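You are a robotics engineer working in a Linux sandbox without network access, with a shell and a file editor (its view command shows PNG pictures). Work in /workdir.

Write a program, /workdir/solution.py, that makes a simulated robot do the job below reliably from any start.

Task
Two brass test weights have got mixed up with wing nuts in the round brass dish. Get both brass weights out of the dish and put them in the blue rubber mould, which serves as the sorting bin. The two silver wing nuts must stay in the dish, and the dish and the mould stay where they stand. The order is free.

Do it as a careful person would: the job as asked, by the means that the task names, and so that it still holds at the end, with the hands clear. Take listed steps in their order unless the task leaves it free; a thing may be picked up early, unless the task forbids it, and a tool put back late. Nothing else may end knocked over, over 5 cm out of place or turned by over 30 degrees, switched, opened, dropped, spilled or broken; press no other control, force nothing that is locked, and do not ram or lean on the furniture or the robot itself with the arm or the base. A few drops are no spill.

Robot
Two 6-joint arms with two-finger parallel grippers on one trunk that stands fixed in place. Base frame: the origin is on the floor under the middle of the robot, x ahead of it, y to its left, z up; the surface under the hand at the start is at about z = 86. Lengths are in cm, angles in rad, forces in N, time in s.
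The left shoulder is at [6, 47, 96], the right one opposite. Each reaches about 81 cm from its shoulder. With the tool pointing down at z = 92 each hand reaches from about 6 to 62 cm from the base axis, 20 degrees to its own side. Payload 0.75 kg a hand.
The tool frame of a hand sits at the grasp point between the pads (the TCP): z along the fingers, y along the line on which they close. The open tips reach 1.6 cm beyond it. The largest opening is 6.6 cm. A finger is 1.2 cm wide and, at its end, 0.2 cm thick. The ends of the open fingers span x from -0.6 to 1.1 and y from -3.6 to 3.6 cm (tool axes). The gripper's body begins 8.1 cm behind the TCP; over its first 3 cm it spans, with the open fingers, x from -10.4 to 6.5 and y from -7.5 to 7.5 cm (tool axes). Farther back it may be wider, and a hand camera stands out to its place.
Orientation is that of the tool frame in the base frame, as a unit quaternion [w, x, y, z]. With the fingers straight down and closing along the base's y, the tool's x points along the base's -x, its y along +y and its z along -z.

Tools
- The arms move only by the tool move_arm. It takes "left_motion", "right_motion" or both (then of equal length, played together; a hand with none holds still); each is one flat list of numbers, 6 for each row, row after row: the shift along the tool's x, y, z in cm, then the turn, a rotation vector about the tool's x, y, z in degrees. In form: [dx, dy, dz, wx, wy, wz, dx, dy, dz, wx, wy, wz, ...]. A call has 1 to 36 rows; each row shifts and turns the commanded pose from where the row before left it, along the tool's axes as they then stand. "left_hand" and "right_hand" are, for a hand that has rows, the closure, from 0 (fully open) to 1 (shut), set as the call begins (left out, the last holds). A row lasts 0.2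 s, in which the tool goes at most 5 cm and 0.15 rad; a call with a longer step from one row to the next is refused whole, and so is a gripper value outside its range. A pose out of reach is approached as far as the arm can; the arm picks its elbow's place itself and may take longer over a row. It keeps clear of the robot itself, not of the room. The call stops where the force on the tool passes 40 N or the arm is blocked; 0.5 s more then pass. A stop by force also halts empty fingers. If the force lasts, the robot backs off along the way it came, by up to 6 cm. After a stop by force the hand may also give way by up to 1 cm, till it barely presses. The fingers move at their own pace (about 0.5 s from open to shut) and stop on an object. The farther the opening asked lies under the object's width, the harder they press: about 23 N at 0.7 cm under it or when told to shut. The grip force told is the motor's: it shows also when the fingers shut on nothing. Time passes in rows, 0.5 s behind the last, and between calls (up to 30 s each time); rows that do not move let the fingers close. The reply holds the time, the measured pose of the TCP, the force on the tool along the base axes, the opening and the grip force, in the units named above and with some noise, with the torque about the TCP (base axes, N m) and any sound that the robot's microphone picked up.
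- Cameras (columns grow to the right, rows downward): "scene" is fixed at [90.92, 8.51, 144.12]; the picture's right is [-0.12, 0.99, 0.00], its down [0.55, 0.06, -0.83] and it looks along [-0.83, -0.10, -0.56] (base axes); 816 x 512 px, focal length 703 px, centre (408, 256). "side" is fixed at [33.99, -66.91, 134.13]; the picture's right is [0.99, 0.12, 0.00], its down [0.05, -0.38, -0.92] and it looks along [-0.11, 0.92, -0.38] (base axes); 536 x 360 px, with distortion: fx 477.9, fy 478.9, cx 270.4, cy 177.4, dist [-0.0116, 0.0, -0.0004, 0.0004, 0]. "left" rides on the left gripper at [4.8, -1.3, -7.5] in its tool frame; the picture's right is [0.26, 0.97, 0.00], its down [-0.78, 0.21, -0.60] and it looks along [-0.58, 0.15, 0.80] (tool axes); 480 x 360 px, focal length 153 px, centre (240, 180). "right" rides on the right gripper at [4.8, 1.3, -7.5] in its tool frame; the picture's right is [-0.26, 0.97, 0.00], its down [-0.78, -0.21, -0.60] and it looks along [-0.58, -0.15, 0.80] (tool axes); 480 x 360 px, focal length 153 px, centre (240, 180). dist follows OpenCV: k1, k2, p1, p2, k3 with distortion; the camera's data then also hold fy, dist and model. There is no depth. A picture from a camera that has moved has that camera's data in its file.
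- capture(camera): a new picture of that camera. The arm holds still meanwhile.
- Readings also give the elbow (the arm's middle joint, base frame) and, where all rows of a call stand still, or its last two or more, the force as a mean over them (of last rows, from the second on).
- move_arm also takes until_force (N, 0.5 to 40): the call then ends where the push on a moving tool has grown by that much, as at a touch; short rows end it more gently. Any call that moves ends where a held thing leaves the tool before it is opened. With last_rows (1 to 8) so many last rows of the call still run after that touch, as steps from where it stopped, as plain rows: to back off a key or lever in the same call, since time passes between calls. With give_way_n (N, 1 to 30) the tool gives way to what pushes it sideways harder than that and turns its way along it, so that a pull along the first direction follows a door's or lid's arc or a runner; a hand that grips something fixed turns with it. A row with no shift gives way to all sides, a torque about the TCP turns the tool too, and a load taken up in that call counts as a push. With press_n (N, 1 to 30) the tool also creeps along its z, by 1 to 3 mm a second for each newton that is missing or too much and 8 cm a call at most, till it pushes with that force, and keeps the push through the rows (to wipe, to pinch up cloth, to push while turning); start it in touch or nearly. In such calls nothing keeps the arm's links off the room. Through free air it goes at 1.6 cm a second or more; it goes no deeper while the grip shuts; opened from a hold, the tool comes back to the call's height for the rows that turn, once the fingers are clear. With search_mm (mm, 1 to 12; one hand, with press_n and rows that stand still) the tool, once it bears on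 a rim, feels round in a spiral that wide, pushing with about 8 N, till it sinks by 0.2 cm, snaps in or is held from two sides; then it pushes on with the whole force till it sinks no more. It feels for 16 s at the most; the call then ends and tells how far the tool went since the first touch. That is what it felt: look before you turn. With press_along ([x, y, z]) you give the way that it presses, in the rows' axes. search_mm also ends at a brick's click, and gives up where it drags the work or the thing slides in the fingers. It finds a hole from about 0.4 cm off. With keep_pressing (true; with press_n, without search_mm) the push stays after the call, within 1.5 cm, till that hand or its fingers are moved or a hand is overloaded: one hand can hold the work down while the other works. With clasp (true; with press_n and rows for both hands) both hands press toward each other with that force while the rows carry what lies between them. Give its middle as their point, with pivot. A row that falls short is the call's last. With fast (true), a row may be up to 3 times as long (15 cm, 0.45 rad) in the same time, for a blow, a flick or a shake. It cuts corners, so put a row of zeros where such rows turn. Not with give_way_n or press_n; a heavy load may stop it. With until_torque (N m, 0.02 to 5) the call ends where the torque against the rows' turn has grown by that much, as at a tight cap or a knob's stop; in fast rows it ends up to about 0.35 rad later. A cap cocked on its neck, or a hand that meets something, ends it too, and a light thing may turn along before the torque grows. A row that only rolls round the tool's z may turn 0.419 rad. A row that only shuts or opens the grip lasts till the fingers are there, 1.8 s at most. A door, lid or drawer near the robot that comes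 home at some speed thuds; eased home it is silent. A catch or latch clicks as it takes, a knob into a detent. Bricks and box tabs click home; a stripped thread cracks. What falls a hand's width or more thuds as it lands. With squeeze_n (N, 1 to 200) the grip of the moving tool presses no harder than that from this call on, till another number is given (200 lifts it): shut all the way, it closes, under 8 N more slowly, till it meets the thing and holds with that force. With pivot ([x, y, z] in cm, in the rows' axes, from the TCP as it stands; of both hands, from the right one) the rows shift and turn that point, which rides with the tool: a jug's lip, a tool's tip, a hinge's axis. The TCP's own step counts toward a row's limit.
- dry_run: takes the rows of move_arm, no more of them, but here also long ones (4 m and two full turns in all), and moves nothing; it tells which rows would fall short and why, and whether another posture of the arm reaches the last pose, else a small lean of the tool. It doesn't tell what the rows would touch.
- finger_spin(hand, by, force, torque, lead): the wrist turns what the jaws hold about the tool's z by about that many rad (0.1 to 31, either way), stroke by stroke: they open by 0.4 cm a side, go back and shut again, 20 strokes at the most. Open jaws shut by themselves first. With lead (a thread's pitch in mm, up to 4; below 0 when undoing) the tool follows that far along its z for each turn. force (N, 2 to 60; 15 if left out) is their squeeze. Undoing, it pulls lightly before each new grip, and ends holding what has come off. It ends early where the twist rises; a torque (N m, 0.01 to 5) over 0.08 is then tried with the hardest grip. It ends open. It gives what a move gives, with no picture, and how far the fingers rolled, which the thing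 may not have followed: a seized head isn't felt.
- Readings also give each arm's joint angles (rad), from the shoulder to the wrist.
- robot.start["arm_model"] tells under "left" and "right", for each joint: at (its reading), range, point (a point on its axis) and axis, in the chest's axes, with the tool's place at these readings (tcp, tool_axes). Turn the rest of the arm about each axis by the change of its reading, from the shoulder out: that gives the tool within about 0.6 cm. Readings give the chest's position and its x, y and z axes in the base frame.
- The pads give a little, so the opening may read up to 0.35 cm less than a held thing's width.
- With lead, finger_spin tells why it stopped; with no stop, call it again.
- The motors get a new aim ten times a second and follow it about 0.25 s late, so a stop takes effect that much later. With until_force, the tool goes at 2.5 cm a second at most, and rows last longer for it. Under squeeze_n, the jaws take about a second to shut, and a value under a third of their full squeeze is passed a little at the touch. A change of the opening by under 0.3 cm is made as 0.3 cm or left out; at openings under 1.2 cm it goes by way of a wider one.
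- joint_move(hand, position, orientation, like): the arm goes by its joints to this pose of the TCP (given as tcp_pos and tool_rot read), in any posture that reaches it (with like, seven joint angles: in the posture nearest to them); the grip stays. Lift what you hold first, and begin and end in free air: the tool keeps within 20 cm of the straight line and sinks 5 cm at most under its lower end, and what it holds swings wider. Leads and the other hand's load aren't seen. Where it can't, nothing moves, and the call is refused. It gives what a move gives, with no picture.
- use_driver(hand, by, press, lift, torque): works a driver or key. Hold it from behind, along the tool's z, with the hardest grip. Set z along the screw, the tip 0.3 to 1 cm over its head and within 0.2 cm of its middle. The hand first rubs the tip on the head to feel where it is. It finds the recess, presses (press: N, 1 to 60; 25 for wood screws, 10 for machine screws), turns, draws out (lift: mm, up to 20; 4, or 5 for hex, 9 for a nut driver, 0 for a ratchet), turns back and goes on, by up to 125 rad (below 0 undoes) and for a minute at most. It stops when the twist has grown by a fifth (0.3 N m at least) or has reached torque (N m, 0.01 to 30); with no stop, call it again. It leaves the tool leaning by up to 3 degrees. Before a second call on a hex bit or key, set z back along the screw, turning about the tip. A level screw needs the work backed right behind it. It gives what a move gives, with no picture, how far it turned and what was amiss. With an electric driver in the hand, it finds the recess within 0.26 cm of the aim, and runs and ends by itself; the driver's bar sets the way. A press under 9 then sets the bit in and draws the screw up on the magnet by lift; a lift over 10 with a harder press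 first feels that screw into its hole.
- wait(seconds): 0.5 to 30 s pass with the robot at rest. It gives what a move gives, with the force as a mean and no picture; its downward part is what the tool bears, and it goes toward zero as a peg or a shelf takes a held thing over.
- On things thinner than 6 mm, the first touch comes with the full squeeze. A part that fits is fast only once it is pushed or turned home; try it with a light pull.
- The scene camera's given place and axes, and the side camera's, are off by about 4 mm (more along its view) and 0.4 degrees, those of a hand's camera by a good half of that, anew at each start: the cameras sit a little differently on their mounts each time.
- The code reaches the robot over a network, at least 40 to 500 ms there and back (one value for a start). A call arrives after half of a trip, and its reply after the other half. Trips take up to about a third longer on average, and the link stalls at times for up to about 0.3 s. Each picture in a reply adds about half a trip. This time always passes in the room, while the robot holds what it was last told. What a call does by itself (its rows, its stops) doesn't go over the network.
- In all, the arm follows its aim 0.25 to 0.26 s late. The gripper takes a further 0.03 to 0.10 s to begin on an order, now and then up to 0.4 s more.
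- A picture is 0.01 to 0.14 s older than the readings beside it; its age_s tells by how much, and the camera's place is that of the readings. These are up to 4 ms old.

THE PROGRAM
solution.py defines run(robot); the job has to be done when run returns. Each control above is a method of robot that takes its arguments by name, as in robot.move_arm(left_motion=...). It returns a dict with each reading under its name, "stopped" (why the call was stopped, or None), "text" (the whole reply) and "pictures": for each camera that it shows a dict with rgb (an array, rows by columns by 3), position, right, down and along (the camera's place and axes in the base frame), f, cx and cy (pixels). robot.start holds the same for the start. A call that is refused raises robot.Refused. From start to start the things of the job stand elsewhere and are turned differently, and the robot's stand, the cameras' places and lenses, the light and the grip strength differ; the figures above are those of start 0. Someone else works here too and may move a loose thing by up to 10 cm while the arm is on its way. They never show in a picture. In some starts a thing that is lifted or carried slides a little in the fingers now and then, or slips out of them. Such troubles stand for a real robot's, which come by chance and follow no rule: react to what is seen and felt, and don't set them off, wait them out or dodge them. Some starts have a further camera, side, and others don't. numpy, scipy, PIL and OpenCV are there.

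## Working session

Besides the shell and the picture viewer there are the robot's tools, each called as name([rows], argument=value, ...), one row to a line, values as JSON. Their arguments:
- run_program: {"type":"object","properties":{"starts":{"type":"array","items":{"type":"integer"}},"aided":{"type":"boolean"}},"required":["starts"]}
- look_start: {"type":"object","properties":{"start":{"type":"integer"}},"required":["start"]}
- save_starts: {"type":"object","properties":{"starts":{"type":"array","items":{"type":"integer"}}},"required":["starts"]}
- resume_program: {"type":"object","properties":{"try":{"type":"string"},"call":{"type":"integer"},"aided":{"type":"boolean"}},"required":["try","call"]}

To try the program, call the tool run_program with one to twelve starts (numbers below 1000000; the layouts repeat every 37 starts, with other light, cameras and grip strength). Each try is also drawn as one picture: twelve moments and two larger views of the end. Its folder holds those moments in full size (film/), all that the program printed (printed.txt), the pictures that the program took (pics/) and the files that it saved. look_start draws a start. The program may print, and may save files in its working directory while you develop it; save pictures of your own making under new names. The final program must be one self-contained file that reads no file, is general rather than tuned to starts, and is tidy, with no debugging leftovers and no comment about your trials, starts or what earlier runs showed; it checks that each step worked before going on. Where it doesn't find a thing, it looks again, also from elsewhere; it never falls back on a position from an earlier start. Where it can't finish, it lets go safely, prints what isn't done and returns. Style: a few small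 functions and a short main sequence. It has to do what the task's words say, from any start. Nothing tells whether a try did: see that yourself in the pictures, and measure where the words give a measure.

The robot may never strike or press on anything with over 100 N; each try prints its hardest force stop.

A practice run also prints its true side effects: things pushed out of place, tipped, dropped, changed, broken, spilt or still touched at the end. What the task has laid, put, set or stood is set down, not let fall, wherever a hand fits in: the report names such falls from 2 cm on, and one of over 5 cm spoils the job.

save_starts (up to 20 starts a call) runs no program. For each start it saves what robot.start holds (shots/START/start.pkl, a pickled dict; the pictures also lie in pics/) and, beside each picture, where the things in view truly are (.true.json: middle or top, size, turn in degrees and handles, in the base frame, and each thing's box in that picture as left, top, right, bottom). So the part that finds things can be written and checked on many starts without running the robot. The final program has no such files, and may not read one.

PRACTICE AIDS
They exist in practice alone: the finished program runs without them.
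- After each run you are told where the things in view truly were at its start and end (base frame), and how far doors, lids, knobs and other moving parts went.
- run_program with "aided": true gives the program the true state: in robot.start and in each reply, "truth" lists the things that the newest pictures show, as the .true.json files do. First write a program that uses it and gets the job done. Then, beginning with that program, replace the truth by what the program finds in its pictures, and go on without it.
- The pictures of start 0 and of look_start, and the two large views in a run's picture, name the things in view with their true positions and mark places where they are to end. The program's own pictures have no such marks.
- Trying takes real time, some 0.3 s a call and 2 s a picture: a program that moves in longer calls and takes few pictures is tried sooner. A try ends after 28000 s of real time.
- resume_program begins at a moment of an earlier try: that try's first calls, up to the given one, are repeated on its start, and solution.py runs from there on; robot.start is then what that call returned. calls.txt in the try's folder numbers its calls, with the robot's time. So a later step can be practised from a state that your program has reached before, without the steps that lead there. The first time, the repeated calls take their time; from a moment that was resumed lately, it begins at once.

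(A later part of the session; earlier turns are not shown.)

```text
Looking again: the right hand is blocked on its way down.
The large weight is in the mould.
The small weight is in the mould.
A wing nut is not seen lying in the dish as before.
The dish is not back where it stood.

start 243: the program ran to its end; ended at 98 s after 69 calls; force stops 0; side effects: none; picture: runs/035_start243/film.png
truly, at the start (base frame, cm): middle test weight middle [39.4, -8.3, 88.0], turned 1.0 degrees; soap mould middle [40.6, 3.0, 88.5], turned -180.0 degrees; large test weight middle [34.5, -12.4, 88.2], turned 1.0 degrees; brass dish middle [36.9, -10.4, 88.9], turned 1.0 degrees; wing nut middle [39.5, -12.8, 87.2], turned 1.0 degrees; wing nut middle [34.3, -7.9, 87.2], turned 1.0 degrees; workshop rag middle [43.3, -32.9, 86.1], its own corners [[36.3, -42.4, 86.1], [51.0, -41.4, 86.1], [50.1, -23.8, 86.1], [35.4, -24.8, 86.2]], 100% lying open; diesel injector middle [43.7, 27.8, 92.5], turned 1.0 degrees; diesel injector middle [43.6, 31.8, 92.5], turned 1.0 degrees; diesel injector middle [43.5, 35.8, 92.5], turned 1.0 degrees; injector rack middle [43.6, 33.8, 88.0], turned 1.0 degrees; blow booth door middle [64.3, -34.9, 97.7], turned to 0.0 degrees (shut 0.0, open 105.0); vice crank middle [28.7, -56.6, 94.3], turned to 0.0 degrees (shut 0.0, open 360.0); bench vice jaw middle [40.1, -56.3, 94.3], slid to 0.0 (shut 0.0, open 5.6); diesel injector middle [43.5, 39.8, 92.5], turned 1.0 degrees
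truly, at the end (base frame, cm): middle test weight middle [42.7, 4.3, 88.1], turned 32.0 degrees; soap mould middle [40.6, 3.0, 88.5], turned -180.0 degrees; large test weight middle [38.9, 2.6, 88.3], turned 46.0 degrees; diesel injector middle [43.6, 31.8, 92.5], turned 1.0 degrees; diesel injector middle [43.5, 35.8, 92.5], turned 1.0 degrees; diesel injector middle [43.7, 27.8, 92.5], turned 1.0 degrees; diesel injector middle [43.5, 39.8, 92.5], turned 1.0 degrees; vice crank middle [28.7, -56.6, 94.3], turned to 0.0 degrees (shut 0.0, open 360.0); injector rack middle [43.6, 33.8, 88.0], turned 1.0 degrees; workshop rag middle [43.3, -32.9, 86.1], its own corners [[36.3, -42.4, 86.1], [51.0, -41.4, 86.1], [50.1, -23.8, 86.1], [35.4, -24.8, 86.2]], 100% lying open; bench vice jaw middle [40.1, -56.3, 94.3], slid to 0.0 (shut 0.0, open 5.6); wing nut middle [39.5, -12.8, 87.2], turned 1.0 degrees; brass dish middle [36.9, -10.4, 88.9], turned 1.0 degrees; wing nut middle [34.3, -7.9, 87.2], turned 1.0 degrees; rusty pipe nipple middle [42.1, 53.6, 87.3], turned 91.0 degrees; rusty coach bolt middle [41.4, 59.3, 86.9], turned 91.0 degrees
truly, parts that move: blow booth door turns from 0 (shut) to 105 (open) degrees: 0 at the start, 0 to 0 on the way, 0 at the end; vice crank turns from 0 (shut) to 360 (open) degrees: 0 at the start, 0 to 0 on the way, 0 at the end; bench vice jaw slides from 0 (shut) to 56 (open) mm: 0 at the start, 0 to 0 on the way, 0 at the end; battery charger switch turns from 0 (shut) to 70 (open) degrees: -0 at the start, -0 to -0 on the way, -0 at the end; injector tester pump lever turns from 0 (shut) to 40 (open) degrees: -0 at the start, -0 to -0 on the way, -0 at the end
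The large weight is in the mould.
The small weight is in the mould.

start 244: the program ran to its end; ended at 174 s after 121 calls; force stops 0; side effects: none; picture: runs/035_start244/film.png
truly, at the start (base frame, cm): middle test weight middle [50.2, -23.7, 88.0], turned -2.0 degrees; soap mould middle [45.9, -8.4, 88.5], turned 91.0 degrees; large test weight middle [45.0, -27.4, 88.2], turned -2.0 degrees; rusty coach bolt middle [42.7, 44.2, 86.9], turned 88.0 degrees; rusty hinge strap middle [43.5, 50.7, 86.4], turned 88.0 degrees; workshop rag middle [38.6, -47.8, 86.1], its own corners [[30.9, -56.9, 86.1], [45.7, -56.9, 86.1], [45.9, -39.2, 86.1], [31.1, -39.2, 86.2]], 100% lying open; rusty pipe nipple middle [43.0, 38.5, 87.3], turned 88.0 degrees; blow booth door middle [59.4, -51.2, 97.7], turned to 0.0 degrees (shut 0.0, open 105.0); diesel injector middle [43.4, 24.7, 92.5], turned -2.0 degrees; bench vice jaw middle [33.8, -71.0, 94.3], slid to 0.0 (shut 0.0, open 5.6); wing nut middle [50.0, -28.2, 87.2], turned -2.0 degrees; diesel injector middle [43.2, 20.7, 92.5], turned -2.0 degrees; brass dish middle [47.6, -25.6, 88.9], turned -2.0 degrees; vice crank middle [22.5, -70.5, 94.3], turned to 0.0 degrees (shut 0.0, open 360.0); wing nut middle [45.2, -22.9, 87.2], turned -2.0 degrees; wire wheel switch middle [66.3, 35.7, 90.8], turned to 0.0 degrees (shut 0.0, open 70.0)
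truly, at the end (base frame, cm): middle test weight middle [46.6, -5.9, 87.6], turned -67.0 degrees; soap mould middle [45.9, -8.4, 88.5], turned 91.0 degrees; large test weight middle [44.9, -10.0, 88.3], turned -35.0 degrees; diesel injector middle [43.4, 24.7, 92.5], turned -2.0 degrees; diesel injector middle [43.2, 20.7, 92.5], turned -2.0 degrees; rusty pipe nipple middle [43.0, 38.5, 87.3], turned 88.0 degrees; diesel injector middle [43.1, 16.7, 92.5], turned -2.0 degrees; rusty coach bolt middle [42.7, 44.2, 86.9], turned 88.0 degrees; workshop rag middle [38.6, -47.8, 86.1], its own corners [[30.9, -56.9, 86.1], [45.7, -56.9, 86.1], [45.9, -39.2, 86.1], [31.1, -39.2, 86.2]], 100% lying open; diesel injector middle [42.9, 12.7, 92.5], turned -2.0 degrees; injector rack middle [43.2, 18.7, 88.0], turned -2.0 degrees; wing nut middle [45.7, -22.8, 87.2], turned -3.0 degrees; brass dish middle [48.1, -25.4, 88.9], turned -3.0 degrees; rusty hinge strap middle [43.5, 50.7, 86.4], turned 88.0 degrees; wing nut middle [50.5, -28.0, 87.2], turned -3.0 degrees; blow booth door middle [59.4, -51.2, 97.7], turned to 0.0 degrees (shut 0.0, open 105.0)
truly, parts that move: blow booth door turns from 0 (shut) to 105 (open) degrees: 0 at the start, 0 to 0 on the way, 0 at the end; bench vice jaw slides from 0 (shut) to 56 (open) mm: 0 at the start, 0 to 0 on the way, 0 at the end; vice crank turns from 0 (shut) to 360 (open) degrees: 0 at the start, 0 to 0 on the way, 0 at the end; wire wheel switch turns from 0 (shut) to 70 (open) degrees: 0 at the start, 0 to 0 on the way, 0 at the end; battery charger switch turns from 0 (shut) to 70 (open) degrees: -0 at the start, -0 to -0 on the way, -0 at the end; injector tester pump lever turns from 0 (shut) to 40 (open) degrees: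 -0 at the start, -0 to -0 on the way, -0 at the end; pressure pipe union turns from 0 (shut) to 85 (open) degrees: 85 at the start, 85 to 85 on the way, 85 at the end
Looking again: the weight slipped out.
Looking again: the weight slipped out.
The large weight is in the mould.
The small weight is in the mould.

start 245: the program ran to its end; ended at 93 s after 72 calls; force stops 0; side effects: none; picture: runs/035_start245/film.png
truly, at the start (base frame, cm): middle test weight middle [41.8, -14.1, 88.0], turned -7.0 degrees; soap mould middle [48.5, -0.4, 88.5], turned 107.0 degrees; large test weight middle [36.4, -17.5, 88.2], turned -7.0 degrees; brass dish middle [39.1, -15.8, 88.9], turned -7.0 degrees; wing nut middle [41.3, -18.6, 87.2], turned -7.0 degrees; workshop rag middle [38.7, -38.6, 86.1], its own corners [[30.4, -47.0, 86.1], [45.1, -48.2, 86.1], [46.7, -30.5, 86.1], [32.0, -29.4, 86.2]], 100% lying open; wing nut middle [36.9, -13.0, 87.2], turned -7.0 degrees; diesel injector middle [47.6, 21.4, 92.5], turned -7.0 degrees; diesel injector middle [48.1, 25.4, 92.5], turned -7.0 degrees; blow booth door middle [59.2, -43.6, 97.7], turned to 0.0 degrees (shut 0.0, open 105.0); diesel injector middle [48.6, 29.4, 92.5], turned -7.0 degrees; bench vice jaw middle [32.2, -61.3, 94.3], slid to 0.0 (shut 0.0, open 5.6); vice crank middle [20.9, -60.0, 94.3], turned to 0.0 degrees (shut 0.0, open 360.0); injector rack middle [48.3, 27.4, 88.0], turned -7.0 degrees; diesel injector middle [49.0, 33.3, 92.5], turned -7.0 degrees; battery charger switch middle [67.9, -19.2, 90.5], turned to -0.0 degrees (shut 0.0, open 70.0)
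truly, at the end (base frame, cm): middle test weight middle [48.8, 2.4, 88.1], turned 10.0 degrees; soap mould middle [48.5, -0.4, 88.5], turned 107.0 degrees; large test weight middle [48.4, -2.1, 88.3], turned -19.0 degrees; workshop rag middle [38.7, -38.6, 86.1], its own corners [[30.4, -47.0, 86.1], [45.1, -48.2, 86.1], [46.7, -30.5, 86.1], [32.0, -29.4, 86.2]], 100% lying open; diesel injector middle [48.6, 29.4, 92.5], turned -7.0 degrees; diesel injector middle [49.0, 33.3, 92.5], turned -7.0 degrees; diesel injector middle [48.1, 25.4, 92.5], turned -7.0 degrees; vice crank middle [20.9, -60.0, 94.3], turned to 0.0 degrees (shut 0.0, open 360.0); brass dish middle [39.1, -15.8, 88.9], turned -7.0 degrees; diesel injector middle [47.6, 21.4, 92.5], turned -7.0 degrees; wing nut middle [41.3, -18.6, 87.2], turned -7.0 degrees; wing nut middle [36.9, -13.0, 87.2], turned -7.0 degrees; bench vice jaw middle [32.2, -61.3, 94.3], slid to 0.0 (shut 0.0, open 5.6); injector rack middle [48.3, 27.4, 88.0], turned -7.0 degrees; rusty pipe nipple middle [49.7, 47.2, 87.3], turned 83.0 degrees; blow booth door middle [59.2, -43.6, 97.7], turned to 0.0 degrees (shut 0.0, open 105.0)
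truly, parts that move: blow booth door turns from 0 (shut) to 105 (open) degrees: 0 at the start, 0 to 0 on the way, 0 at the end; bench vice jaw slides from 0 (shut) to 56 (open) mm: 0 at the start, 0 to 0 on the way, 0 at the end; vice crank turns from 0 (shut) to 360 (open) degrees: 0 at the start, 0 to 0 on the way, 0 at the end; battery charger switch turns from 0 (shut) to 70 (open) degrees: -0 at the start, -0 to -0 on the way, -0 at the end; injector tester pump lever turns from 0 (shut) to 40 (open) degrees: -0 at the start, -0 to -0 on the way, -0 at the end; pressure pipe union turns from 0 (shut) to 85 (open) degrees: 85 at the start, 85 to 85 on the way, 85 at the end
The large weight is in the mould.
The small weight is in the mould.

start 246: the program ran to its end; ended at 258 s after 183 calls; force stops 1, the hardest at 40 N; side effects: mould was pushed out of place; picture: runs/035_start246/film.png
truly, at the start (base frame, cm): middle test weight middle [46.3, 8.0, 88.0], turned 6.0 degrees; soap mould middle [48.1, 22.1, 88.5], turned 176.0 degrees; large test weight middle [41.7, 3.5, 88.2], turned 6.0 degrees; diesel injector middle [42.2, 33.3, 92.5], turned 6.0 degrees; diesel injector middle [41.8, 37.3, 92.5], turned 6.0 degrees; diesel injector middle [41.4, 41.2, 92.5], turned 6.0 degrees; diesel injector middle [41.0, 45.2, 92.5], turned 6.0 degrees; injector rack middle [41.6, 39.3, 88.0], turned 6.0 degrees; brass dish middle [44.0, 5.7, 88.9], turned 6.0 degrees; wing nut middle [41.3, 8.0, 87.2], turned 6.0 degrees; wing nut middle [46.7, 3.5, 87.2], turned 6.0 degrees; workshop rag middle [46.6, -27.2, 86.1], its own corners [[40.3, -37.3, 86.1], [54.9, -35.2, 86.1], [52.6, -17.6, 86.1], [38.0, -19.8, 86.2]], 100%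 lying open; injector tester pump lever middle [68.5, 33.9, 109.9], turned to -0.0 degrees (shut 0.0, open 40.0); rusty pipe nipple middle [38.6, 58.9, 87.3], turned 96.0 degrees; rusty coach bolt middle [37.5, 64.5, 86.9], turned 96.0 degrees; pressure pipe union middle [73.1, 39.9, 108.0], turned to 85.0 degrees (shut 0.0, open 85.0)
truly, at the end (base frame, cm): middle test weight middle [50.5, 15.6, 88.1], turned 14.0 degrees; soap mould middle [47.7, 17.1, 88.5], turned 140.0 degrees; large test weight middle [46.9, 19.2, 88.3], turned -159.0 degrees; diesel injector middle [42.2, 33.3, 92.5], turned 6.0 degrees; diesel injector middle [41.8, 37.3, 92.5], turned 6.0 degrees; diesel injector middle [41.4, 41.2, 92.5], turned 6.0 degrees; vice crank middle [33.9, -52.0, 94.3], turned to 0.0 degrees (shut 0.0, open 360.0); diesel injector middle [41.0, 45.2, 92.5], turned 6.0 degrees; injector rack middle [41.6, 39.3, 88.0], turned 6.0 degrees; bench vice jaw middle [45.2, -50.8, 94.3], slid to 0.0 (shut 0.0, open 5.6); workshop rag middle [46.6, -27.2, 86.1], its own corners [[40.3, -37.3, 86.1], [54.9, -35.2, 86.1], [52.6, -17.6, 86.1], [38.0, -19.8, 86.2]], 100% lying open; rusty pipe nipple middle [38.6, 58.9, 87.3], turned 96.0 degrees; wing nut middle [42.3, 7.4, 87.2], turned 18.0 degrees; rusty coach bolt middle [37.5, 64.5, 86.9], turned 96.0 degrees; brass dish middle [45.2, 4.7, 88.9], turned 17.0 degrees; wing nut middle [48.6, 4.2, 87.2], turned 18.0 degrees
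truly, parts that move: injector tester pump lever turns from 0 (shut) to 40 (open) degrees: -0 at the start, -0 to -0 on the way, -0 at the end; pressure pipe union turns from 0 (shut) to 85 (open) degrees: 85 at the start, 85 to 85 on the way, 85 at the end; vice crank turns from 0 (shut) to 360 (open) degrees: 0 at the start, 0 to 0 on the way, 0 at the end; bench vice jaw slides from 0 (shut) to 56 (open) mm: 0 at the start, 0 to 0 on the way, 0 at the end; battery charger switch turns from 0 (shut) to 70 (open) degrees: -0 at the start, -0 to -0 on the way, -0 at the end; blow booth door turns from 0 (shut) to 105 (open) degrees: 0 at the start, 0 to 0 on the way, 0 at the end
Looking again: the left hand is blocked on its way down.
Looking again: the left hand is blocked on its way down.
Looking again: the left hand is blocked on its way down.
Looking again: the left hand is blocked on its way down.
Looking again: the left hand is blocked on its way down.
Looking again: the left arm stopped: stopped in row 2 (left hand): the force on the tool passed its limit at 40 N (the readings are from after the stop); the commanded pose is now the measured one.
The large weight is in the mould.
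The small weight is in the mould.

start 247: the program ran to its end; ended at 148 s after 95 calls; force stops 1, the hardest at 40 N; side effects: none; picture: runs/035_start247/film.png
truly, at the start (base frame, cm): middle test weight middle [47.3, 3.5, 88.0], turned 2.0 degrees; soap mould middle [47.1, 18.2, 88.5], turned 145.0 degrees; large test weight middle [42.5, -0.7, 88.2], turned 2.0 degrees; diesel injector middle [44.8, 29.2, 92.5], turned 2.0 degrees; diesel injector middle [44.7, 33.2, 92.5], turned 2.0 degrees; wing nut middle [42.3, 3.8, 87.2], turned 2.0 degrees; brass dish middle [44.9, 1.4, 88.9], turned 2.0 degrees; diesel injector middle [44.5, 37.2, 92.5], turned 2.0 degrees; wing nut middle [47.5, -1.0, 87.2], turned 2.0 degrees; injector rack middle [44.6, 35.2, 88.0], turned 2.0 degrees; diesel injector middle [44.3, 41.2, 92.5], turned 2.0 degrees; workshop rag middle [45.4, -31.5, 86.1], its own corners [[38.6, -41.1, 86.1], [53.3, -39.9, 86.1], [52.0, -22.3, 86.1], [37.3, -23.5, 86.2]], 100% lying open; injector tester pump lever middle [71.1, 28.2, 109.9], turned to -0.0 degrees (shut 0.0, open 40.0)
truly, at the end (base frame, cm): middle test weight middle [49.3, 18.2, 88.1], turned 27.0 degrees; soap mould middle [47.1, 18.2, 88.5], turned 145.0 degrees; large test weight middle [45.3, 18.5, 88.3], turned -168.0 degrees; diesel injector middle [44.7, 33.2, 92.5], turned 2.0 degrees; diesel injector middle [44.5, 37.2, 92.5], turned 2.0 degrees; diesel injector middle [44.8, 29.2, 92.5], turned 2.0 degrees; diesel injector middle [44.3, 41.2, 92.5], turned 2.0 degrees; vice crank middle [31.2, -55.4, 94.3], turned to 0.0 degrees (shut 0.0, open 360.0); injector rack middle [44.6, 35.2, 88.0], turned 2.0 degrees; workshop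 rag middle [45.4, -31.5, 86.1], its own corners [[38.6, -41.1, 86.1], [53.3, -39.9, 86.1], [52.0, -22.3, 86.1], [37.3, -23.5, 86.2]], 100% lying open; bench vice jaw middle [42.6, -55.0, 94.3], slid to 0.0 (shut 0.0, open 5.6); rusty pipe nipple middle [42.8, 54.9, 87.3], turned 92.0 degrees; rusty coach bolt middle [42.0, 60.6, 86.9], turned 92.0 degrees; wing nut middle [42.3, 3.8, 87.2], turned 2.0 degrees; brass dish middle [44.9, 1.4, 88.9], turned 2.0 degrees; blow booth door middle [66.4, -33.2, 97.7], turned to 0.0 degrees (shut 0.0, open 105.0)
truly, parts that move: injector tester pump lever turns from 0 (shut) to 40 (open) degrees: -0 at the start, -0 to -0 on the way, -0 at the end; vice crank turns from 0 (shut) to 360 (open) degrees: 0 at the start, 0 to 0 on the way, 0 at the end; bench vice jaw slides from 0 (shut) to 56 (open) mm: 0 at the start, 0 to 0 on the way, 0 at the end; blow booth door turns from 0 (shut) to 105 (open) degrees: 0 at the start, 0 to 0 on the way, 0 at the end; battery charger switch turns from 0 (shut) to 70 (open) degrees: -0 at the start, -0 to -0 on the way, -0 at the end; pressure pipe union turns from 0 (shut) to 85 (open) degrees: 85 at the start, 85 to 85 on the way, 85 at the end
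Looking again: the weight slipped out.
The large weight is in the mould.
The small weight is in the mould.
```

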